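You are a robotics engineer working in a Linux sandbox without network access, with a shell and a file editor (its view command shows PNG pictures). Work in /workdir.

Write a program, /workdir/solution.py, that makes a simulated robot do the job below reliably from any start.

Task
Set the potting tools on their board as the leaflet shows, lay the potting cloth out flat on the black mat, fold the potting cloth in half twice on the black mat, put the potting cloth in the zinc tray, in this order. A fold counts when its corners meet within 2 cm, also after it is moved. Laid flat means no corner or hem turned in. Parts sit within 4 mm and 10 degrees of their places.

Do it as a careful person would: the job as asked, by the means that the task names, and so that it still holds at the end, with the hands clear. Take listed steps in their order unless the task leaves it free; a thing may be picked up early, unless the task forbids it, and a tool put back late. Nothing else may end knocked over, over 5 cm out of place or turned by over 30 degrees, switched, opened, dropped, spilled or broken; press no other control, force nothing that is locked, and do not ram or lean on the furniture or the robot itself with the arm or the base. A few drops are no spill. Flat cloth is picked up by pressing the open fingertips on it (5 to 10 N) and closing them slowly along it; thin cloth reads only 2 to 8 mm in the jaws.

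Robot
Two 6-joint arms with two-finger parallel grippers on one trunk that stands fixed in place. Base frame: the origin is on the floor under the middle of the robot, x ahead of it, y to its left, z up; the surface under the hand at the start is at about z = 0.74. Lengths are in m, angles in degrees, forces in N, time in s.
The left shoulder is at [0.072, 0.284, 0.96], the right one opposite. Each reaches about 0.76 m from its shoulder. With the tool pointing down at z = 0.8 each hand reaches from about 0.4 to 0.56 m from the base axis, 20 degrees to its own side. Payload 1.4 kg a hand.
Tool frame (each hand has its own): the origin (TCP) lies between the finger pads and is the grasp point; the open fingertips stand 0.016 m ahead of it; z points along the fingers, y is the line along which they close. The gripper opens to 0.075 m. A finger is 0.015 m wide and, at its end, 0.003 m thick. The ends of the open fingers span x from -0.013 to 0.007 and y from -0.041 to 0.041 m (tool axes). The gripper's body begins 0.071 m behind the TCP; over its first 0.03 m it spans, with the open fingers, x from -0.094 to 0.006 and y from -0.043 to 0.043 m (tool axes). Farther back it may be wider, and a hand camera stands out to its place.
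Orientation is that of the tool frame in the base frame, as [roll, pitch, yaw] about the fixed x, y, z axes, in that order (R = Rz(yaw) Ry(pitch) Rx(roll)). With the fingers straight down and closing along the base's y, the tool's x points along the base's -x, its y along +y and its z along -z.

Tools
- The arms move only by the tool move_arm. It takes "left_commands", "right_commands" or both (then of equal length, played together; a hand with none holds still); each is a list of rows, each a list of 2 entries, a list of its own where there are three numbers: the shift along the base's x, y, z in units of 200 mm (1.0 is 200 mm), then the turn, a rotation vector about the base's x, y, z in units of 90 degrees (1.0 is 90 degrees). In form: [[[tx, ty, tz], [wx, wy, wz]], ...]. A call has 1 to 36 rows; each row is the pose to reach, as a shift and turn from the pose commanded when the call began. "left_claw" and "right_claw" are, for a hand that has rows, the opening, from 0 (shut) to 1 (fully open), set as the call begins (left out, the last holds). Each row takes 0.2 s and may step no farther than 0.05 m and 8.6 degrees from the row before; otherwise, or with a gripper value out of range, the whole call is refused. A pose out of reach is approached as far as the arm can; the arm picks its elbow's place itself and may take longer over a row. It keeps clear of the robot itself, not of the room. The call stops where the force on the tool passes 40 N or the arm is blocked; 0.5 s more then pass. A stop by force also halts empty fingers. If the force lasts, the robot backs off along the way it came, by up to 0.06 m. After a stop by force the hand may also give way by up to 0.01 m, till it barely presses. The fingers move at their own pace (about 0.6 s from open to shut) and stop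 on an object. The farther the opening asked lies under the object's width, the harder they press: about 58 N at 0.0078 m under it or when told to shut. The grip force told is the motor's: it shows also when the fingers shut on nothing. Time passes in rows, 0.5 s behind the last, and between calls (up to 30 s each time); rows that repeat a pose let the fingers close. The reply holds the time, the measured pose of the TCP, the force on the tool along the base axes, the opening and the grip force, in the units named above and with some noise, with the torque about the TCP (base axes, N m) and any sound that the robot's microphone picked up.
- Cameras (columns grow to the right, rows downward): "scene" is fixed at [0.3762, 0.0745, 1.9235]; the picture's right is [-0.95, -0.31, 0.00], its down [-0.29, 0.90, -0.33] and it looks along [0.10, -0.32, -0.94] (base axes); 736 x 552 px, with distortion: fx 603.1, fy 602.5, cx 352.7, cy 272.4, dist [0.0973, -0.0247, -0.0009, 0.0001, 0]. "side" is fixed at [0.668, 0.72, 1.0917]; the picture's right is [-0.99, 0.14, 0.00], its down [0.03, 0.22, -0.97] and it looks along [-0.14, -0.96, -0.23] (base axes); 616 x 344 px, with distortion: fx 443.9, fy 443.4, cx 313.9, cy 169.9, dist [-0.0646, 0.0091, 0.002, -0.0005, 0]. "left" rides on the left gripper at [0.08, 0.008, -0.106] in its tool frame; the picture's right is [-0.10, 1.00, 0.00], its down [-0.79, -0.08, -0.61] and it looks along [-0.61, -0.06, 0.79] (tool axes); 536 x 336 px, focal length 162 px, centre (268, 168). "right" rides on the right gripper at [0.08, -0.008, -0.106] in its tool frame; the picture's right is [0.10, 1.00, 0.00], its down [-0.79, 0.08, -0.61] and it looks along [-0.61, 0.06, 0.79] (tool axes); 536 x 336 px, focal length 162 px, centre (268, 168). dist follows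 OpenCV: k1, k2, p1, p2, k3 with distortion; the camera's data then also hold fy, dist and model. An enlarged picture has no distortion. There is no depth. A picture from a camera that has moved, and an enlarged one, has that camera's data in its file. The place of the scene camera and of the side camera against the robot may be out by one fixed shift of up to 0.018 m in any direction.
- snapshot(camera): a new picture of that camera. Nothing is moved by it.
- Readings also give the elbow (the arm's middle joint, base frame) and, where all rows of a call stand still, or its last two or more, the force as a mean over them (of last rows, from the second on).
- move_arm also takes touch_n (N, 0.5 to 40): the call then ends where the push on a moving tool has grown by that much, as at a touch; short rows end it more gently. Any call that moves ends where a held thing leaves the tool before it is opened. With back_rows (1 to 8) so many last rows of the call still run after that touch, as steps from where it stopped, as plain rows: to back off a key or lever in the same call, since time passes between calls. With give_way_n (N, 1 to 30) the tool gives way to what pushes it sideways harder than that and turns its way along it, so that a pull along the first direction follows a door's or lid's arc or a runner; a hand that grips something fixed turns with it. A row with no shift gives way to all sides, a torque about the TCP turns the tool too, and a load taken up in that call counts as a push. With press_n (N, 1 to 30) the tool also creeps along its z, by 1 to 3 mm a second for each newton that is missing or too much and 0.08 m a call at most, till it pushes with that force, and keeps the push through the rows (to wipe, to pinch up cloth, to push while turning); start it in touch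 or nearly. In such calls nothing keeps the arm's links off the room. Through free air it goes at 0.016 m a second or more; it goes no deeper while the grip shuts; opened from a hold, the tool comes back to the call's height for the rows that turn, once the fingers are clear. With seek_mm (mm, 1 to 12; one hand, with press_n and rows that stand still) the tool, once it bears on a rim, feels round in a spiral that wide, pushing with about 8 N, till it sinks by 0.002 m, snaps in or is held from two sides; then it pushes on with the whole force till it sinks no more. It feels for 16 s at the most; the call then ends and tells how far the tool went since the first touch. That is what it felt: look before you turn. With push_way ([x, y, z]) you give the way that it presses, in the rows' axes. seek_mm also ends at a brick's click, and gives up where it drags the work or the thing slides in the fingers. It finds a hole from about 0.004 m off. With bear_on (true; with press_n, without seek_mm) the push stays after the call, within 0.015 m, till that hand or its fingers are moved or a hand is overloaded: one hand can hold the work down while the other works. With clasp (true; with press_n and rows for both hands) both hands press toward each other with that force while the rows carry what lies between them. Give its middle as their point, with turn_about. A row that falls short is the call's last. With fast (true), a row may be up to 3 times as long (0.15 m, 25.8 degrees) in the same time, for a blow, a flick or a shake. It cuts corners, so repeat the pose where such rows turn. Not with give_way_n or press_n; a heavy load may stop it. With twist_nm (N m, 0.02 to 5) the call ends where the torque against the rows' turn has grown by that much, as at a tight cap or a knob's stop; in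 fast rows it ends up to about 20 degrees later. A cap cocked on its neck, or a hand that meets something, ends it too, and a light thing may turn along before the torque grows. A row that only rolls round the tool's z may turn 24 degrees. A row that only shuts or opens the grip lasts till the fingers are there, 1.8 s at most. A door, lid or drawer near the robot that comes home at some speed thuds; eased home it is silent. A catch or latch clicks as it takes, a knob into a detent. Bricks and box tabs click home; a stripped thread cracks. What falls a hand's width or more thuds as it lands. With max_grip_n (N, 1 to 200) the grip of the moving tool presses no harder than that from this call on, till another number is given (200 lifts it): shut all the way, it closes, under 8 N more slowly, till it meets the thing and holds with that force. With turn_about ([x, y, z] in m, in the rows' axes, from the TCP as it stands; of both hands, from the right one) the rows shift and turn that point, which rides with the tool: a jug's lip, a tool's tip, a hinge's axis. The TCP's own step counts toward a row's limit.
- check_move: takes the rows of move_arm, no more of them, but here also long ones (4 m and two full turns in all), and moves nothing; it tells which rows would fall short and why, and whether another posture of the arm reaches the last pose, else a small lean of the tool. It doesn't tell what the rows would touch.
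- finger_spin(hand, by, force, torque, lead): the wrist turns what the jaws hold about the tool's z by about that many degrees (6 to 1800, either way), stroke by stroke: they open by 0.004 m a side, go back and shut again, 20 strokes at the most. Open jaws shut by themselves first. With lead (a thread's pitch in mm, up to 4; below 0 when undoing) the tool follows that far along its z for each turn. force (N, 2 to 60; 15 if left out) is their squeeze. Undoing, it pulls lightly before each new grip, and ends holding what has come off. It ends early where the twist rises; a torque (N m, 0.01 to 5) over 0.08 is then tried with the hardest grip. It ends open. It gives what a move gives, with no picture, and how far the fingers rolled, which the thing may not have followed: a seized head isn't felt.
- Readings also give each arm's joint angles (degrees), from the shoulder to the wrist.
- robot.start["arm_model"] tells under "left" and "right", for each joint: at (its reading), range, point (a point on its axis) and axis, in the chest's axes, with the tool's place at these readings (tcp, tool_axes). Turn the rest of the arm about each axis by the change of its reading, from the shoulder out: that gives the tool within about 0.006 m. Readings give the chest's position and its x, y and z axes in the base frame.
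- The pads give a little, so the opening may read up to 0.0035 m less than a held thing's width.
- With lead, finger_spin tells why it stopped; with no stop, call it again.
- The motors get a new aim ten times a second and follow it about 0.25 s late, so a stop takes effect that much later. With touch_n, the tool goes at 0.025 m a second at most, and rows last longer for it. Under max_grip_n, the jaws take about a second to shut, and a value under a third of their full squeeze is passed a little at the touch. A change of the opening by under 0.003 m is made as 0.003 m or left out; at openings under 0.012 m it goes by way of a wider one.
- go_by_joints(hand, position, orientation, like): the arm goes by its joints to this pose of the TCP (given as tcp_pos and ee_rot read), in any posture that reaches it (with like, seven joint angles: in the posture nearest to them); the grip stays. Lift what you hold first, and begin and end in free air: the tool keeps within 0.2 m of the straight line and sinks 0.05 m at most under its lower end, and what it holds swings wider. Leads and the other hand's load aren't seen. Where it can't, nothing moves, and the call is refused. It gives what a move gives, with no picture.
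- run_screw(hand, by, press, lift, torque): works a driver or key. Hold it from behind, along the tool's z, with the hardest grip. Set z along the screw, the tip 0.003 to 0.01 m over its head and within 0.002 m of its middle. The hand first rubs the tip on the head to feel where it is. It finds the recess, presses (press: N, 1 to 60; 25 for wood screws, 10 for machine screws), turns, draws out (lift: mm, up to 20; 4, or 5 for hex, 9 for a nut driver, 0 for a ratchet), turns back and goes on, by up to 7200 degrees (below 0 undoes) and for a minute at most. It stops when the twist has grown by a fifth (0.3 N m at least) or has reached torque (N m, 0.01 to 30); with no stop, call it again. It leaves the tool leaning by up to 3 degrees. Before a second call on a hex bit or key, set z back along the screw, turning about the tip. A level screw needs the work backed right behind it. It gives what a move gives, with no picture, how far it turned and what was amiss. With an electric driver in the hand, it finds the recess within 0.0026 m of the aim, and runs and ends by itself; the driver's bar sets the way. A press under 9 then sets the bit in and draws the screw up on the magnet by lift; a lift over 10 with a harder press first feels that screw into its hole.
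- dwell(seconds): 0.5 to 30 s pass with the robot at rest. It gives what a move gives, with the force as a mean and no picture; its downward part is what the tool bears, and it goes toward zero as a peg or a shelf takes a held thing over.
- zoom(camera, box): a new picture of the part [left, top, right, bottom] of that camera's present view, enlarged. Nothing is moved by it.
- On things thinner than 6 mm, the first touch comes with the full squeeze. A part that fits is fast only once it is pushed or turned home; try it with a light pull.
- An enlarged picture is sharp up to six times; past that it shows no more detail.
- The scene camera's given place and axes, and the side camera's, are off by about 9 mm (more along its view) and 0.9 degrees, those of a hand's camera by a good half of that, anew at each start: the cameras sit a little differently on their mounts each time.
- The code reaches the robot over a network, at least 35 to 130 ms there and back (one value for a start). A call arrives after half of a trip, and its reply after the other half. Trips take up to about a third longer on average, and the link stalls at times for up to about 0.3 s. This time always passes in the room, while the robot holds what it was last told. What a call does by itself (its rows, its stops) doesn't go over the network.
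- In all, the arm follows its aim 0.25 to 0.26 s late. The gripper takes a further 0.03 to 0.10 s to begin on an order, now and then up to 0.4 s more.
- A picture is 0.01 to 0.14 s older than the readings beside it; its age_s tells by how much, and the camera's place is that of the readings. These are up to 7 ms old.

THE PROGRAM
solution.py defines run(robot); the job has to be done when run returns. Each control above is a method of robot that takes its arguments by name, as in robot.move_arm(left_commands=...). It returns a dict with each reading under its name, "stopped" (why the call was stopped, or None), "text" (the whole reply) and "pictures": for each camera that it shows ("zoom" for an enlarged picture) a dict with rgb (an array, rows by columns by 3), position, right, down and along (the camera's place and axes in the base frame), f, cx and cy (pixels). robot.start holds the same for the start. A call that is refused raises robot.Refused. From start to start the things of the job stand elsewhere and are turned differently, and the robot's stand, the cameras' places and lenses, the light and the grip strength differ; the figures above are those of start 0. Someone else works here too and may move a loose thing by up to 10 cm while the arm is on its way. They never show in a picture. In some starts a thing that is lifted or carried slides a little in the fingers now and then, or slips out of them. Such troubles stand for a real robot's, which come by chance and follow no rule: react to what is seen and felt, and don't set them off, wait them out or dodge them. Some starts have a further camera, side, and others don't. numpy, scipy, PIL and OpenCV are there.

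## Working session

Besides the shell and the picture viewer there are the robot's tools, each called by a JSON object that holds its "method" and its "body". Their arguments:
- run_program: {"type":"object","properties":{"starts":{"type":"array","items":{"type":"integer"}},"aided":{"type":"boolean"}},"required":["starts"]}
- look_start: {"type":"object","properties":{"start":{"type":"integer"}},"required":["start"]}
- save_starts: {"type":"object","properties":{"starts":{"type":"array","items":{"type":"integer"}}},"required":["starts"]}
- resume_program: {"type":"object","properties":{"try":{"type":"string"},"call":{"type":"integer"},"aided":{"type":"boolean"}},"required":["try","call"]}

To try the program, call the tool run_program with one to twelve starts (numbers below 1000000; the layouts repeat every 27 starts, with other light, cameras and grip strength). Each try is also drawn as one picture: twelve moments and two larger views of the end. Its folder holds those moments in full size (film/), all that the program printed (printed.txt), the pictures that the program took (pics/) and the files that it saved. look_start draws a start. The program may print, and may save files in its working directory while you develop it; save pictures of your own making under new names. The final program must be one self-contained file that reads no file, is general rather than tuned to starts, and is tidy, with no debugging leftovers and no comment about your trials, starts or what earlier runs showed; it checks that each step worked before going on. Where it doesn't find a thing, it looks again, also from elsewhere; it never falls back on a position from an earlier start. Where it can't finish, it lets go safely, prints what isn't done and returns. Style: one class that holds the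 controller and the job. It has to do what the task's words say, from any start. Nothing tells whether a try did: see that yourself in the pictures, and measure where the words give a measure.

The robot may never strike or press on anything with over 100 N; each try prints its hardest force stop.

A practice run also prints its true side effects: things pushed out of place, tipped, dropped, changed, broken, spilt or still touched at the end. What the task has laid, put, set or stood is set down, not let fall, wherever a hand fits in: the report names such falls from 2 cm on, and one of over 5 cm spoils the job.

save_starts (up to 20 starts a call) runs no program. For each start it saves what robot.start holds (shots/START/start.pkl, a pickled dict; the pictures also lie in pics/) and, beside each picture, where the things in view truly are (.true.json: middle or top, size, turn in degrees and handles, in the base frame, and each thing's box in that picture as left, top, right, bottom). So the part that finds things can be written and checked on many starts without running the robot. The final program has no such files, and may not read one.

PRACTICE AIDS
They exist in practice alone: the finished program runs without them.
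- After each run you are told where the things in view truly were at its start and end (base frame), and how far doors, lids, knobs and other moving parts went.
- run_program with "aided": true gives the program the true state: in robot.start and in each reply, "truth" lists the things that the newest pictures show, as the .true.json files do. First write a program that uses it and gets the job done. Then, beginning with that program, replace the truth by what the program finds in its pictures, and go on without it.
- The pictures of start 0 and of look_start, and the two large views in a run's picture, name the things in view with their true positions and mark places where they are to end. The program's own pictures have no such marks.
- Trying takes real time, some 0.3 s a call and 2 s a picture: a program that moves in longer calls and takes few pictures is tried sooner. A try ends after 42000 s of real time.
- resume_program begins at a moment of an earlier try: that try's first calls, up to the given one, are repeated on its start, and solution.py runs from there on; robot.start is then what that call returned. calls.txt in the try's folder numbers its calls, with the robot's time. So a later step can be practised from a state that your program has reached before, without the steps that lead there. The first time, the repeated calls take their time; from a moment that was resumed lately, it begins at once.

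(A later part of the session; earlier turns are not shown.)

View /workdir/tmp/m.png

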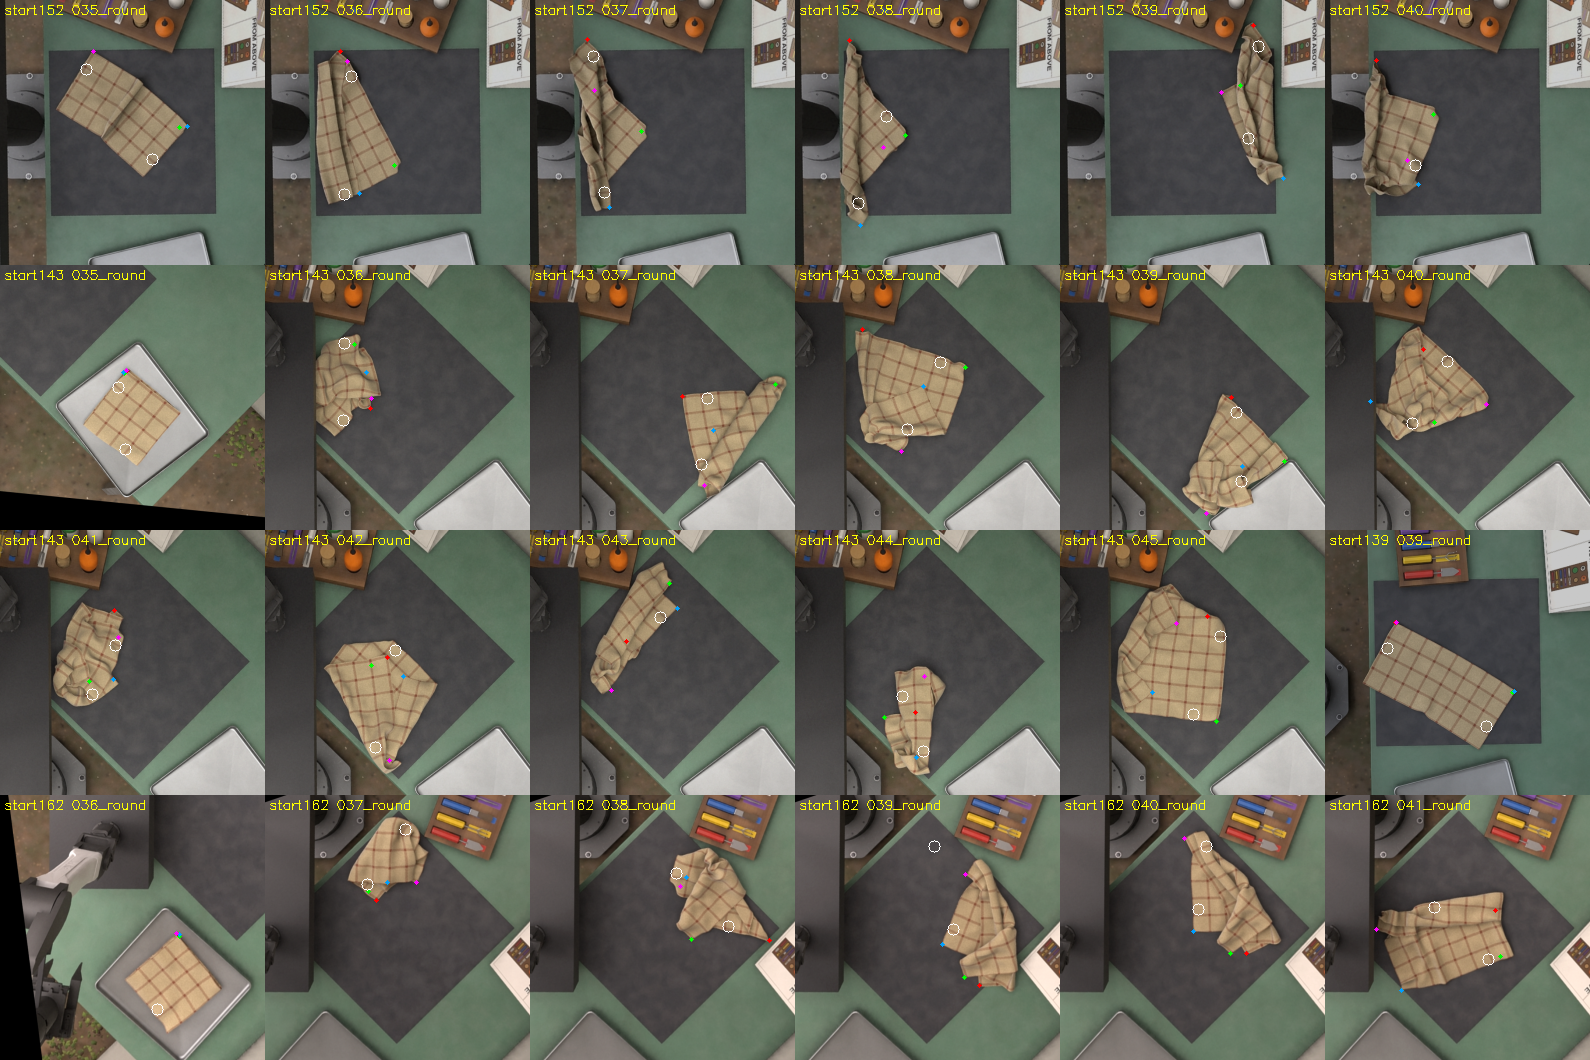

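```bash
cd /workdir && cat > t151.py <<'E'
import glob,re,numpy as np
R=[]
for d in sorted(glob.glob('runs/08[5-9]_*')):
    t=open(d+'/dev.txt').read();parts=re.split(r'\n(?=ROUND|SMOOTH|CRASH)',t)
    for i,(a,b) in enumerate(zip(parts,parts[1:])):
        if not a.startswith('ROUND') or b.startswith('CRASH'): continue
        hem=dict(re.findall(r"'(left|right)': '(\S+?)'",a.split('\n')[0]));g={h:float(x) for h,x in re.findall(r'pinch (\w+) lean \S+ (\S+)',a)}
        w=re.search(r'stretch (\S+) -> (\S+) (\S+) (\S+) (\S+)',a);lay=re.search(r'lay way (\S+) cost (\S+).*?(\[.*)',a)
        sc=re.findall(r'pair score (\S+) worth (\S+) (\S+) hold (\S+) len (\S+)',parts[i-1])
        cd=re.findall(r'corner dist (\[.*?\])\n(?:.*stop.*\n)?\s+pinch (\w+)',a);cd={h:eval(x) for x,h in cd}
        R.append(dict(d=d[-3:],lay=int(d.split('start')[1])%27,s0=float(a.split()[3]),s1=float(b.split()[3]),hem=[float(x) for x in hem.values()],g=list(g.values()),w=w and float(w[3]),two=bool(lay and lay[3].count('array')==2),one=bool(lay and lay[3].count('array')==1),sc=sc and list(map(float,sc[-1])),cd=cd,way=lay and float(lay[1])))
def st(n,L): print('%-40s n %3d  s0 %.2f -> %.2f  >.6: %.2f'%(n,len(L),np.mean([r['s0'] for r in L]),np.mean([r['s1'] for r in L]),np.mean([r['s1']>.6 for r in L]))) if L else 0
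if __name__=='__main__':
 for lo,hi in ((0,.33),(.33,.47),(.47,.6),(.6,2)):
    B=[r for r in R if lo<=r['s0']<hi];T=[r for r in B if r['two']];print(lo,hi)
    st(' one hand',[r for r in B if r['one']]);st(' none',[r for r in B if not r['one'] and not r['two']])
    st(' two, hems, thin',[r for r in T if min(r['hem'])>=.7 and max(r['g'])<.003]);st(' two, hems, thick',[r for r in T if min(r['hem'])>=.7 and max(r['g'])>=.003])
    st(' two, not hems, thin',[r for r in T if min(r['hem'])<.7 and max(r['g'])<.003]);st(' two, not hems, thick',[r for r in T if min(r['hem'])<.7 and max(r['g'])>=.003])
    for a,b in ((0,.2),(.2,.27),(.27,.32),(.32,.37),(.37,.6)): st('  width %.2f-%.2f'%(a,b),[r for r in T if a<=r['w']<b])
E
python3 t151.py
```

```text
0 0.33
 one hand                                n  27  s0 0.25 -> 0.28  >.6: 0.00
 none                                    n  11  s0 0.23 -> 0.23  >.6: 0.00
 two, hems, thin                         n   8  s0 0.27 -> 0.51  >.6: 0.38
 two, hems, thick                        n   4  s0 0.27 -> 0.34  >.6: 0.00
 two, not hems, thin                     n  18  s0 0.24 -> 0.51  >.6: 0.17
 two, not hems, thick                    n  29  s0 0.23 -> 0.37  >.6: 0.00
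  width 0.00-0.20                        n  15  s0 0.21 -> 0.41  >.6: 0.13
  width 0.20-0.27                        n  11  s0 0.24 -> 0.46  >.6: 0.18
  width 0.27-0.32                        n  15  s0 0.24 -> 0.36  >.6: 0.00
  width 0.32-0.37                        n  10  s0 0.25 -> 0.51  >.6: 0.20
  width 0.37-0.60                        n   8  s0 0.27 -> 0.45  >.6: 0.00
0.33 0.47
 one hand                                n   4  s0 0.39 -> 0.34  >.6: 0.00
 none                                    n   3  s0 0.38 -> 0.40  >.6: 0.00
 two, hems, thin                         n  29  s0 0.40 -> 0.57  >.6: 0.41
 two, hems, thick                        n  10  s0 0.40 -> 0.48  >.6: 0.20
 two, not hems, thin                     n   4  s0 0.42 -> 0.51  >.6: 0.25
 two, not hems, thick                    n   4  s0 0.41 -> 0.36  >.6: 0.00
  width 0.00-0.20                        n   8  s0 0.39 -> 0.58  >.6: 0.38
  width 0.20-0.27                        n  14  s0 0.40 -> 0.58  >.6: 0.50
  width 0.27-0.32                        n   8  s0 0.41 -> 0.56  >.6: 0.38
  width 0.32-0.37                        n   6  s0 0.43 -> 0.51  >.6: 0.33
  width 0.37-0.60                        n  11  s0 0.41 -> 0.42  >.6: 0.00
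0.47 0.6
 one hand                                n   4  s0 0.52 -> 0.30  >.6: 0.00
 none                                    n   4  s0 0.53 -> 0.50  >.6: 0.00
 two, hems, thin                         n  33  s0 0.54 -> 0.65  >.6: 0.64
 two, hems, thick                        n   5  s0 0.53 -> 0.58  >.6: 0.40
 two, not hems, thin                     n   1  s0 0.49 -> 0.35  >.6: 0.00
  width 0.00-0.20                        n   3  s0 0.54 -> 0.64  >.6: 0.67
  width 0.20-0.27                        n   7  s0 0.49 -> 0.59  >.6: 0.57
  width 0.27-0.32                        n   4  s0 0.53 -> 0.61  >.6: 0.25
  width 0.32-0.37                        n  15  s0 0.55 -> 0.72  >.6: 0.80
  width 0.37-0.60                        n  10  s0 0.54 -> 0.56  >.6: 0.40
0.6 2
 none                                    n   4  s0 0.72 -> 0.67  >.6: 0.50
 two, hems, thin                         n  66  s0 0.79 -> 0.75  >.6: 0.86
 two, hems, thick                        n   4  s0 0.68 -> 0.71  >.6: 0.75
  width 0.20-0.27                        n   1  s0 0.70 -> 0.60  >.6: 0.00
  width 0.27-0.32                        n   6  s0 0.68 -> 0.80  >.6: 1.00
  width 0.32-0.37                        n  56  s0 0.81 -> 0.76  >.6: 0.96
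  width 0.37-0.60                        n   7  s0 0.65 -> 0.56  >.6: 0.00
```

```bash
cd /workdir && cat > t152.py <<'E'
exec(open('t151.py').read().split("if __name__")[0])
T=[r for r in R if r['two'] and r['sc'] and r['s0']<.6]
for lo,hi in ((0,.33),(.33,.6)):
  print(lo,hi)
  for a,b in ((0,.14),(.14,.18),(.18,.22),(.22,.26),(.26,.3),(.3,.33),(.33,.36),(.36,.6)):
    L=[r for r in T if lo<=r['s0']<hi and a<=r['sc'][4]<b]
    print('  len %.2f-%.2f'%(a,b),'%.2f'%np.mean([r['s1'] for r in L] or [0]),' '.join('[h%.1f w%.1f,%.1f W%.2f>%.2f]'%(r['sc'][3],r['sc'][1],r['sc'][2],r['w'],r['s1']) for r in L) if a>=.26 else len(L))
for ways in ((-20,20),(20,70),(-70,-20),(70,120),(-120,-70),(120,160),(-160,-120),(160,181),(-181,-160)):
    st('way %d %d'%ways,[r for r in R if r['two'] and ways[0]<=r['way']<ways[1] and r['s0']<.6])
for l in sorted({r['lay'] for r in R}): st('layout %d two %d'%(l,sum(r['two'] for r in R if r['lay']==l and r['s0']<.6)),[r for r in R if r['lay']==l and r['s0']<.6])
E
python3 t152.py; grep -n "CORNER_WORTH\|^LANDING" -A1 src/e_cloth_vision.py | head
```

```text
0 0.33
  len 0.00-0.14 0.36 2
  len 0.14-0.18 0.44 30
  len 0.18-0.22 0.41 10
  len 0.22-0.26 0.44 9
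  len 0.26-0.30 0.43 [h0.7 w0.5,1.0 W0.32>0.48] [h0.6 w1.2,0.8 W0.44>0.52] [h0.7 w0.5,1.7 W0.31>0.36] [h0.6 w1.4,2.0 W0.31>0.35]
  len 0.30-0.33 0.44 [h1.0 w0.7,0.5 W0.35>0.42] [h0.8 w1.3,0.4 W0.38>0.46]
  len 0.33-0.36 0.00 
  len 0.36-0.60 0.38 [h0.8 w1.8,0.5 W0.42>0.47] [h0.7 w2.0,1.1 W0.44>0.28]
0.33 0.6
  len 0.00-0.14 0.00 0
  len 0.14-0.18 0.57 8
  len 0.18-0.22 0.55 18
  len 0.22-0.26 0.63 14
  len 0.26-0.30 0.65 [h0.6 w1.3,2.0 W0.30>0.52] [h0.4 w2.0,1.5 W0.27>0.68] [h0.4 w1.5,1.0 W0.30>0.45] [h0.6 w1.5,1.8 W0.34>0.74] [h0.8 w1.3,1.8 W0.34>0.80] [h0.6 w1.0,0.3 W0.34>0.26] [h0.5 w2.0,1.3 W0.33>0.75] [h0.6 w0.9,2.0 W0.34>0.72] [h0.7 w1.7,1.9 W0.30>0.91]
  len 0.30-0.33 0.53 [h1.2 w1.5,1.2 W0.31>0.56] [h2.6 w1.9,0.8 W0.34>0.91] [h1.5 w1.9,2.0 W0.31>0.41] [h1.5 w1.3,1.9 W0.37>0.48] [h2.1 w1.6,1.4 W0.37>0.46] [h1.0 w1.9,1.7 W0.36>0.71] [h1.9 w1.9,1.5 W0.37>0.64] [h1.4 w1.5,1.4 W0.37>0.65] [h1.9 w2.0,1.0 W0.38>0.65] [h1.3 w1.3,1.6 W0.36>0.51] [h2.2 w1.2,1.5 W0.36>0.41] [h0.9 w1.3,1.2 W0.31>0.41] [h1.6 w1.0,1.5 W0.37>0.30] [h3.5 w0.6,1.9 W0.34>0.82] [h2.0 w1.9,1.0 W0.39>0.58] [h1.0 w1.9,1.9 W0.37>0.44] [h1.3 w1.1,1.9 W0.41>0.33] [h1.3 w1.9,1.6 W0.45>0.51] [h1.2 w1.3,1.8 W0.46>0.40] [h2.6 w1.9,1.9 W0.34>0.71] [h1.2 w1.5,1.4 W0.39>0.44] [h0.9 w0.7,1.0 W0.36>0.27]
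  len 0.33-0.36 0.64 [h3.5 w1.8,2.0 W0.34>0.79] [h1.9 w1.9,1.3 W0.40>0.43] [h3.5 w1.9,2.0 W0.38>0.78] [h3.6 w1.9,1.9 W0.35>0.90] [h3.5 w1.9,1.9 W0.34>0.75] [h1.2 w1.2,1.8 W0.37>0.31] [h3.6 w1.0,1.9 W0.36>0.77] [h2.9 w1.9,2.0 W0.39>0.60] [h3.4 w1.9,1.2 W0.34>0.86] [h1.1 w1.9,1.9 W0.46>0.41] [h3.6 w1.9,1.7 W0.35>0.82] [h1.3 w1.9,2.0 W0.41>0.45] [h1.3 w1.1,1.0 W0.44>0.42]
  len 0.36-0.60 0.41 [h0.9 w1.5,0.5 W0.42>0.51] [h0.9 w1.2,1.3 W0.44>0.31]
way -20 20                               n  41  s0 0.42 -> 0.62  >.6: 0.54
way 20 70                                n   6  s0 0.31 -> 0.44  >.6: 0.17
way -70 -20                              n   9  s0 0.40 -> 0.49  >.6: 0.22
way -120 -70                             n   4  s0 0.27 -> 0.36  >.6: 0.00
way 120 160                              n  14  s0 0.34 -> 0.50  >.6: 0.36
way -160 -120                            n   1  s0 0.19 -> 0.23  >.6: 0.00
way 160 181                              n  24  s0 0.36 -> 0.48  >.6: 0.25
way -181 -160                            n  46  s0 0.36 -> 0.49  >.6: 0.17
layout 0 two 14                          n  18  s0 0.37 -> 0.49  >.6: 0.33
layout 2 two 4                           n   4  s0 0.42 -> 0.54  >.6: 0.25
layout 3 two 2                           n   2  s0 0.39 -> 0.61  >.6: 0.50
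layout 4 two 11                          n  15  s0 0.38 -> 0.53  >.6: 0.27
layout 5 two 2                           n   2  s0 0.39 -> 0.61  >.6: 0.50
layout 6 two 16                          n  35  s0 0.33 -> 0.35  >.6: 0.06
layout 7 two 1                           n   1  s0 0.19 -> 0.65  >.6: 1.00
layout 8 two 15                          n  18  s0 0.36 -> 0.45  >.6: 0.17
layout 9 two 7                           n   8  s0 0.32 -> 0.48  >.6: 0.38
layout 10 two 16                         n  18  s0 0.42 -> 0.46  >.6: 0.11
layout 11 two 1                          n   1  s0 0.18 -> 0.89  >.6: 1.00
layout 12 two 4                          n  11  s0 0.25 -> 0.34  >.6: 0.18
layout 13 two 5                          n   7  s0 0.42 -> 0.53  >.6: 0.29
layout 14 two 9                          n  11  s0 0.38 -> 0.50  >.6: 0.18
layout 15 two 6                          n   8  s0 0.29 -> 0.43  >.6: 0.25
layout 17 two 13                         n  15  s0 0.37 -> 0.45  >.6: 0.20
layout 19 two 2                          n   2  s0 0.28 -> 0.54  >.6: 0.50
layout 20 two 4                          n   4  s0 0.41 -> 0.55  >.6: 0.25
layout 22 two 5                          n   8  s0 0.32 -> 0.45  >.6: 0.25
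layout 25 two 8                          n  10  s0 0.35 -> 0.53  >.6: 0.40
13:CORNER_WORTH = ((0.03, 0.044, 0.052, 0.072, 0.085, 0.11), (-2.0, 0.0, 0.9, 1.0, 0.3, 0.0))
14-HALF_SIDE, RIDGE, EASY_REACH = CLOTH_SIDE / 2, 0.024, 0.52
--
21:LANDING = ((-0.09, 0.12, 0.02, 0.45), (-0.01, 0.07, 0.02, 0.45), (0.014, 0.05, 0.02, 0.45), (0.012, 0.03, 0.02, 0.45),
22-           (0.0, 0.005, 0.02, 0.45), (0.0, 0.005, 0.0, 0.45))
--
134:    by_corners = np.array([max(c.own, 0.5 * c.pointed) * np.interp(np.linalg.norm(points - c.tip, axis=1), *CORNER_WORTH) for c in view.corners] + [0 * hem])
135-    worth = hem + by_corners.max(0) + by_corners.min(0) - 100 * np.maximum(0.009 - footing, 0) - 3 * ~seen
```

```bash
cd /workdir && cat > t153.py <<'E'
exec(open('t151.py').read().split("if __name__")[0])
T=[r for r in R if r['two'] and r['sc']]
print(' '.join('[%.2f l%.2f h%.1f W%.2f>%.2f]'%(r['s0'],r['sc'][4],r['sc'][3],r['w'],r['s1']) for r in sorted(T,key=lambda r:r['sc'][3]) if r['s0']>=.6 and r['sc'][3]<3.2))
for lo,hi in ((0,.3),(.3,.45),(.45,.6),(.6,.93),(.93,2)):
  for n,f in (('away',lambda w:abs(w)<50),('toward',lambda w:abs(w)>120)): st('%.2f %s'%(lo,n),[r for r in T if lo<=r['s0']<hi and f(r['way'])])
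L=[r for r in T if r['s0']<.6 and r['sc'][4]<.3]
for a,b in ((-9,.6),(.6,1.1),(1.1,1.6),(1.6,9)): st('least worth %.1f'%a,[r for r in L if a<=min(r['sc'][1:3])<b])
for a,b in ((-9,.6),(.6,1.1),(1.1,1.6),(1.6,9)): st('most worth %.1f'%a,[r for r in L if a<=max(r['sc'][1:3])<b])
E
python3 t153.py
```

```text
[0.72 l0.21 h0.3 W0.28>0.84] [0.64 l0.20 h0.3 W0.31>0.74] [0.70 l0.22 h0.4 W0.22>0.60] [0.62 l0.29 h0.6 W0.31>0.84] [0.76 l0.30 h0.8 W0.30>0.78] [0.60 l0.30 h0.8 W0.31>0.86] [0.78 l0.30 h0.9 W0.32>0.70] [0.60 l0.35 h1.2 W0.44>0.59] [0.68 l0.33 h1.2 W0.41>0.54] [0.67 l0.31 h1.2 W0.35>0.46] [0.65 l0.33 h1.3 W0.40>0.50] [0.65 l0.33 h1.4 W0.41>0.60] [0.68 l0.33 h1.5 W0.40>0.54] [0.68 l0.32 h1.5 W0.37>0.68] [0.75 l0.32 h1.5 W0.30>0.77] [0.65 l0.33 h1.7 W0.40>0.57] [0.66 l0.33 h1.8 W0.39>0.59] [0.70 l0.31 h1.9 W0.33>0.72] [0.71 l0.31 h1.9 W0.35>0.79] [0.68 l0.33 h2.1 W0.34>0.58] [0.65 l0.34 h2.2 W0.34>0.62] [0.76 l0.34 h2.2 W0.35>0.65] [0.82 l0.33 h2.2 W0.35>0.70] [0.85 l0.33 h2.4 W0.34>0.67] [0.76 l0.33 h2.5 W0.36>0.77] [0.61 l0.32 h2.6 W0.35>0.75] [0.77 l0.34 h2.6 W0.37>0.76] [0.78 l0.34 h2.7 W0.34>0.62] [0.76 l0.32 h2.8 W0.37>0.80] [0.78 l0.32 h2.8 W0.35>0.84] [0.74 l0.34 h2.9 W0.34>0.73] [0.98 l0.34 h3.1 W0.36>0.79] [0.97 l0.34 h3.1 W0.36>0.73]
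0.00 away                                n  11  s0 0.24 -> 0.46  >.6: 0.09
0.00 toward                              n  33  s0 0.21 -> 0.43  >.6: 0.09
0.30 away                                n  17  s0 0.36 -> 0.58  >.6: 0.47
0.30 toward                              n  28  s0 0.38 -> 0.46  >.6: 0.14
0.45 away                                n  23  s0 0.53 -> 0.67  >.6: 0.65
0.45 toward                              n  24  s0 0.51 -> 0.60  >.6: 0.50
0.60 away                                n  23  s0 0.71 -> 0.70  >.6: 0.74
0.60 toward                              n  32  s0 0.75 -> 0.76  >.6: 0.88
0.93 away                                n   8  s0 0.99 -> 0.78  >.6: 1.00
0.93 toward                              n   6  s0 0.98 -> 0.80  >.6: 1.00
least worth -9.0                         n  33  s0 0.25 -> 0.43  >.6: 0.06
least worth 0.6                          n  30  s0 0.31 -> 0.45  >.6: 0.17
least worth 1.1                          n  30  s0 0.39 -> 0.61  >.6: 0.57
least worth 1.6                          n  11  s0 0.44 -> 0.64  >.6: 0.55
most worth -9.0                          n   5  s0 0.20 -> 0.42  >.6: 0.00
most worth 0.6                           n  22  s0 0.24 -> 0.43  >.6: 0.09
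most worth 1.1                           n  26  s0 0.29 -> 0.44  >.6: 0.12
most worth 1.6                           n  51  s0 0.40 -> 0.58  >.6: 0.49
```

```bash
cd /workdir && cat > t154.py <<'E'
exec(open('t148.py').read().split("if __name__=='__main__':\n  d=")[0]);VERB=False
import collections
out={}
for d in sorted(glob.glob('runs/08[7-9]_*')):
    fs=sorted(glob.glob(d+'/v_*round.pkl'))
    if not fs: continue
    j=from_ck(d,int(d.split('start')[1])%27);g0=j.ground_costs();j.ground_costs=lambda:g0
    for f in fs:
        V=vl(f)
        if V is None or not .33<V.share<.72 or not V.d['truth']: continue
        g=j.choose_grips(V,np.zeros(2),np.random.default_rng(0),0.,3,True)
        C=np.array(V.d['truth']['own_corners'])[:,:2]+V.d['mat'][:2,3]-np.array(V.d['tmat']['top'][:2])
        out[f]=({h:x.spot for h,x in (g or {}).items()},C,V.share,sum(norm(x.spot-x.point)>0 for x in (g or {}).values()))
pickle.dump(out,open('tmp/choice_%s.pkl'%sys.argv[1],'wb'))
c=collections.Counter()
for f,(g,C,s,fe) in out.items():
    c['fetch']+=fe>0
    if len(g)<2: c['one']+=1;continue
    D=[np.linalg.norm(C-p,axis=1) for p in g.values()]
    c['far' if max(x.min() for x in D)>.11 else ('same','adjacent','diagonal','adjacent')[(D[0].argmin()-D[1].argmin())%4]]+=1
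print(c)
E
(time python3 t154.py old) > tmp/o1.txt 2>&1 &
sleep 20; cd /workdir && python3 - <<'E'
from ed import *
f='src/e_cloth_vision.py'
sub(f,'''    """For each two spots, what it is worth to hold both. Most if they lie on opposite hems, and a third hem runs close by between them."""''','''    """For each two spots, what it is worth to hold both. Most if they lie on opposite hems, and a third hem runs close by between them.

    Other spots as far apart are likely to lie on a diagonal, from which the cloth hangs double."""''')
sub(f,'''    return (1.5 * facing * facing.T * full_width * (1 + np.maximum(close_by, close_by.T))
            + np.interp(length, [0.1, 0.11, 0.17, 0.3, 0.38, 0.43], [-50, -0.3, 0.3, 0.75, 0.75, -0.5]))''','''    return (np.interp(facing * facing.T * full_width * (1 + np.maximum(close_by, close_by.T)), [-0.5, 0, 0.85, 1.25, 2], [-0.75, 0, 0.25, 2.2, 3.6])
            + np.interp(length, [0.1, 0.11, 0.17, 0.23, 0.28, 0.315, 0.38, 0.43], [-50, -0.3, 0.3, 0.7, 0.7, 0.0, -0.1, -0.9]))''')
E
(time python3 t154.py new) > tmp/o2.txt 2>&1; wait; cat tmp/o1.txt tmp/o2.txt
```

```text
Counter({'adjacent': 72, 'diagonal': 40, 'fetch': 12, 'far': 12})

real	1m29.413s
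user	1m29.556s
sys	0m1.474s
Counter({'adjacent': 90, 'diagonal': 21, 'far': 13, 'fetch': 10})

real	1m27.843s
user	1m28.761s
sys	0m1.893s
```

```bash
cd /workdir && cat > t155.py <<'E'
import pickle,cv2,numpy as np,sys
from PIL import Image
out=pickle.load(open('tmp/choice_%s.pkl'%sys.argv[1],'rb'));ims=[]
for f,(g,C,s,fe) in out.items():
    if len(g)<2: continue
    D=[np.linalg.norm(C-p,axis=1) for p in g.values()]
    k='far' if max(x.min() for x in D)>.11 else ('same','adjacent','diagonal','adjacent')[(D[0].argmin()-D[1].argmin())%4]
    if k not in sys.argv[2:]: continue
    d=pickle.load(open(f,'rb'));im=cv2.imdecode(d['rgb'],1);px=lambda p:tuple(((p-d['origin'])/.001).astype(int).tolist())
    for p in g.values(): cv2.circle(im,px(p),14,(255,255,255),3)
    for p,c in zip(C,((255,0,0),(0,255,0),(0,128,255),(255,0,255))): cv2.circle(im,px(p),7,c,-1)
    im=cv2.resize(im[::-1][70:-70,70:-70],(225,225),interpolation=cv2.INTER_AREA);cv2.putText(im,f.split('start')[1][:9],(2,12),0,.4,(255,255,0),1);ims.append(im)
while len(ims)%7: ims.append(ims[0]*0)
Image.fromarray(np.vstack([np.hstack(ims[i:i+7]) for i in range(0,len(ims),7)])).save('tmp/m.png')
E
python3 t155.py new diagonal
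```

```text
(no output)
```

View /workdir/tmp/m.png

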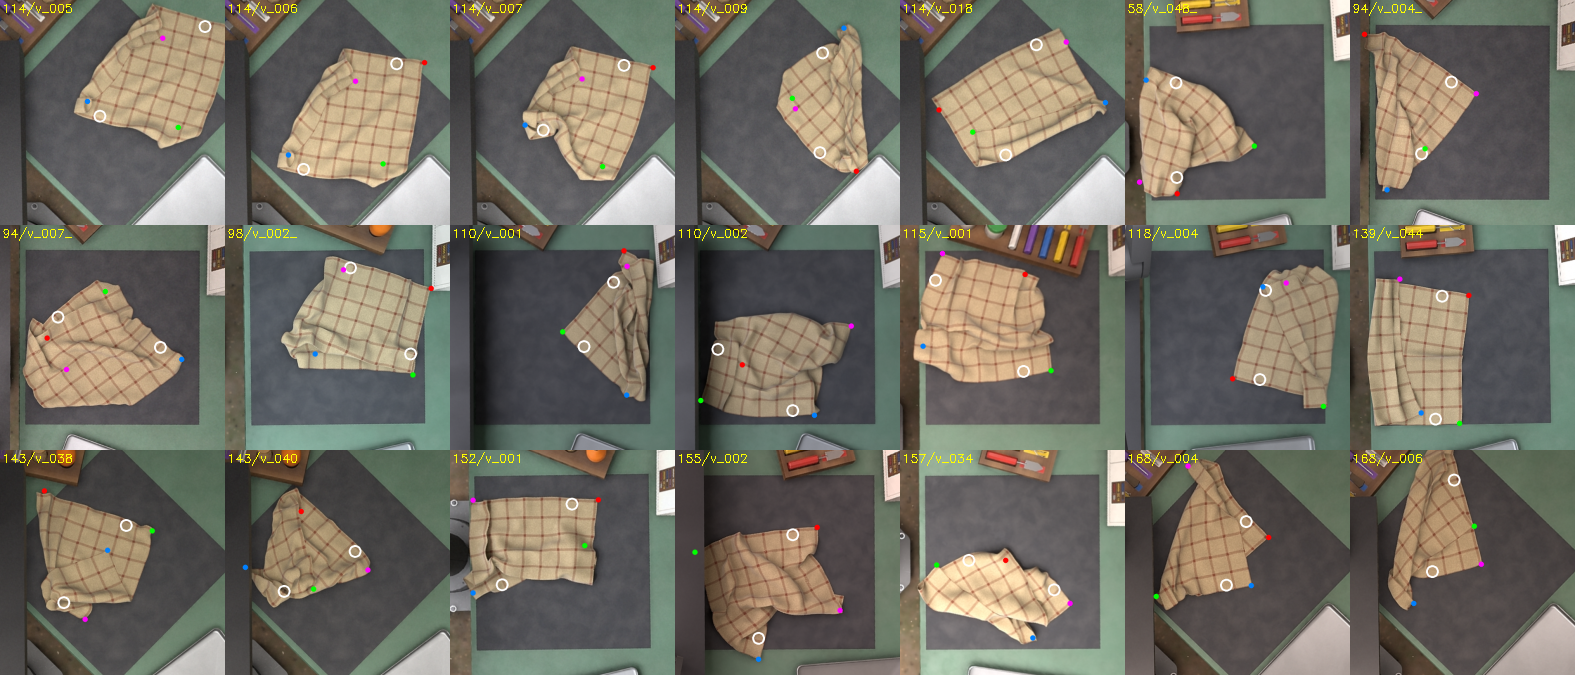

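```bash
cd /workdir && for x in "089_start139 039" "088_start112 057" "087_start58 046" "089_start150 029" "089_start157 030" "089_start160 033" "078_start57 035"; do set -- $x; echo "== $1"; grep -A12 "^ROUND $2" runs/$1/dev.txt | grep "ROUND\|pinch\|stretch\|corner dist\|lay way" | cut -c1-100; done; grep -B22 -A6 "pinch right lean 40 0.0 " runs/089_start139/dev.txt | tail -22 | cut -c1-220; grep -n "def oblong" -A22 src/e_cloth_vision.py
```

```text
== 089_start139
ROUND 039_round share 0.50 {'left': '1.0', 'right': '1.0'} open 0.51 tshort [374, 5, 370, 3] z [1, 2
   corner dist [68, 361, 365, 69]
   pinch left lean 0 0.0022 [[0, -2, 4], [0, -1, 3], [0, 0, 3]]
   corner dist [374, 116, 121, 366]
   pinch right lean 40 0.002 [[5, 2, 10], [8, 4, 7], [13, 14, 9]]
   stretch 0.333 -> 0.423 0.387 0.002 0.002
   lay way -179 cost 0.09 13.5 drag 0.07 len 0.32 [array([0.351, 0.269]), array([ 0.357, -0.096])]
== 088_start112
ROUND 057_round share 0.44 {'left': '1.0', 'right': '1.0'} open 0.44 tshort [35, 369, 64, 344] z [1,
   corner dist [73, 66, 248, 268]
   pinch left lean 0 0.0024 [[0, 0, 3], [-1, 0, 1], [-3, 1, 2]]
   corner dist [307, 282, 178, 165]
   pinch right lean 28 0.0024 [[1, 0, 7], [0, -1, 5], [4, 0, 6]]
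   stretch 0.226 -> 0.346 0.308 0.0024 0.002
   lay way -179 cost 0.21 13.0 drag 0.07 len 0.34 [array([0.353, 0.219]), array([ 0.357, -0.067])]
ROUND 058_round share 0.48 {'left': '1.0', 'right': '0.8'} open 0.50 tshort [132, 111, 151, 239] z [
== 087_start58
ROUND 046_round share 0.52 {'left': '1.0', 'right': '1.0'} open 0.52 tshort [362, -1, 372, 1] z [1, 
   corner dist [232, 62, 63, 229]
   pinch left lean 12 0.0023 [[-4, 0, 3], [-4, 0, 1], [-4, -1, 2]]
   corner dist [120, 317, 264, 117]
   pinch right lean 0 0.0113 [[0, 0, 2], [0, 0, 1], [0, -1, 1]]
   corner dist [110, 304, 252, 104]
   pinch right lean 0 0.0035 [[-1, 0, 2], [0, -1, 1], [-2, 1, 1]]
   stretch 0.224 -> 0.344 0.308 0.002 0.0035
== 089_start150
ROUND 029_round share 0.26 {'right': '1.0'} open 0.27 tshort [365, 370, 367, 374] z [3, 7, 6, 4] t 1
   corner dist [203, 207, 212, 212]
   pinch right lean 12 0.0 [[3, 1, 6], [2, 0, 4], [4, 1, 3]]
   corner dist [199, 203, 208, 209]
   pinch right lean 8 0.0022 [[0, -1, 6], [0, -1, 3], [7, -3, 3]]
   lay way -50 cost 0.05 5.4 drag 0.07 len 0.36 [array([ 0.624, -0.053])]
== 089_start157
ROUND 030_round share 0.23 {'right': '1.0'} open 0.27 tshort [367, 367, 370, 371] z [3, 10, 10, 10] 
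   corner dist [128, 122, 121, 126]
   pinch right lean 0 0.0 [[-1, 0, 6], [-2, 1, 4], [-1, 0, 4]]
   corner dist [111, 106, 104, 108]
   pinch right lean 0 0.0024 [[0, 0, 7], [-1, 0, 4], [2, -1, 4]]
   lay way -180 cost 0.01 8.4 drag 0.07 len 0.36 [array([ 0.276, -0.007])]
ROUND 031_round share 0.31 {'left': '1.0', 'right': '1.0'} open 0.34 tshort [321, 39, 150, 207] z [7
== 089_start160
ROUND 033_round share 0.26 {'right': '1.0', 'left': '1.0'} open 0.28 tshort [372, 370, 368, 370] z [
   corner dist [217, 213, 215, 217]
   pinch right lean 0 0.0022 [[0, 0, 8], [-1, 0, 5], [-2, -4, 5]]
   corner dist [52, 34, 43, 49]
   pinch left lean 40 0.0 [[5, -3, 13], [6, -4, 9], [7, -10, 9]]
   lay way -40 cost 0.07 6.4 drag 0.07 len 0.36 [array([0.579, 0.047])]
== 078_start57
ROUND 035_round share 0.27 {'left': '1.0', 'right': '1.0'} open 0.27 tshort [363, 362, 370, 371] z [
   corner dist [117, 128, 122, 120]
   pinch left lean 24 0.0025 [[-1, 0, 5], [-2, 1, 4], [0, -1, 4]]
   lay way -150 cost 0.03 6.1 drag 0.07 len 0.36 [array([ 0.218, -0.046])]
ROUND 036_round share 0.33 {'left': '1.0', 'right': '0.0'} open 0.34 tshort [225, 35, 289, 126] z [5
   corner dist [353, 16, 71, 203]
   pinch left lean 0 0.0027 [[0, -1, 3], [0, 0, 1], [0, -1, 1]]
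   stroke left [-62.  72.   0.] 0 [[1, -1, 3], [-42, 62, 3], [-57, 71, 3]]
   board share 0.95 [ 0.  -0.1]
STRIP 034_strip share 0.473 flaw 43 [368, 192, 384, 187] [43, 2, 6, 54] 12 facing -135 here 8.3/1.7 best 2.0/1.6 swing 49 by [ 0.095 -0.081] {'03': [2, 1, 6], '12': [6, 2, 3]}
   stroke right [ 41. -42.   0.] 0 [[0, -1, 5], [40, -25, 8], [42, -45, 6]]
   board share 0.97 [0. 0.]
STRIP 035_strip share 0.490 flaw 27 [370, 192, 383, 189] [27, 1, 1, 41] 13 facing -128 here 5.3/1.7 best 2.0/1.6 swing 42 by [ 0.071 -0.029] {'03': [1, 1, 1], '12': [5, 2, 2]}
   stroke right [ 47. -37.   0.] 0 [[-2, -1, 4], [53, -19, 8]]
   board share 0.96 [ 0.  -0.1]
STRIP 036_strip share 0.508 flaw 2 [377, 191, 381, 190] [1, 1, 1, 17] 3 facing -119 here 4.1/2.1 best 2.0/1.6 swing 33 by [0.036 0.006] {'03': [2, 1, 1], '12': [5, 3, 2]}
CHECKPOINT strip call 1332 clock 2026.8
real {'go_by_joints': 85, 'move_arm': 1646, 'snapshot': 67, 'zoom': 93, 'dwell': 2, 'move_armP': 406, 'check_move': 8} cpu 90
   fold: grip 61 mid [0.468 0.095] way 151 [2.2 2.8 8.7] tilt [54, 46, 25] [46, 46, 34] open ['left'] {'03': [2, 1, 1], '12': [5, 3, 2]}
   shift left [-1.9  1.9] 0.98 known 0.72
   shift right [-0.6 -3.6] 0.96 known 0.84
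   [stop] 1347 stopped in row 4 (right hand): the held thing left the tool; the comma
   pinch right lean 40 0.0 [[-1, -1, 2], [1, -1, 1], [13, -4, 1]]
   hems moved [ 0.  1. -0. -0.] [0.0495, 0.0]
   [short] 1351 as far as the arm can: row 3 (row 3: joint 4 at its end (1 is at the shoulder); short by 0.009 m and 1.0 degrees) right_tcp_pos: [0.4597, -0.0567, 0.8274] right_ee_rot: [-178.3, 38.9, -119.0] right_ft
   board share 0.97 [-0.  0.]
   pair score 6.34 worth 1.9 2.0 hold 2.9 len 0.345 dir 141 cost 2.1 fetch [0, 0]
ROUND 039_round share 0.50 {'left': '1.0', 'right': '1.0'} open 0.51 tshort [374, 5, 370, 3] z [1, 2, 4, 2] t 2070 n 1357
   moved left scene [2. 4.] hem 1.0 worth 2.0 cost 0.0
214:def oblong(view, closed):
215-    """The folded cloth's corners, anticlockwise from the edge that about faces a direction; its sides; and how far it is from a rectangle."""
216-    corners = hem_corners(view)
217-    corners = np.roll(corners, -int(np.argmax([across(unit(a - b)) @ closed for a, b in zip(corners, np.roll(corners, -1, 0))])), 0)
218-    sides = np.roll(corners, -1, 0) - corners
219-    marks = corners[:, None] + np.linspace(0.08, 0.92, 25)[:, None] * sides[:, None]
220-    skew = abs(norm(corners[0] - corners[2]) - norm(corners[1] - corners[3]))
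221-    return NS(corners=corners, middle=corners.mean(0), sides=np.linalg.norm(sides, axis=1), facing=across(unit(sides[2] - sides[0])),
222-              ragged=cKDTree(view.outline).query(marks)[0].max(1), skew=skew)
223-
224-
225-def towed(point, by):
226-    """Where the strip's middle goes and how far the strip turns when it lies round the origin and is drawn at a point."""
227-    middle, swing, spread = np.zeros(2), 0.0, 0.35 * HALF_SIDE ** 2
228-    for _ in range(5):
229-        arm = point - middle
230-        step = across(arm) @ by / 5 / (spread + arm @ arm)
231-        middle, point, swing = point + by / 5 - turn(step * UP)[:2, :2] @ arm, point + by / 5, swing + step
232-    return [*middle, swing]
233-
234-
235-def strip_pulls(states):
236-    """For states (x, y, facing) of the strip: where the strokes by which it is steered begin and end, and the states that they lead to."""
```

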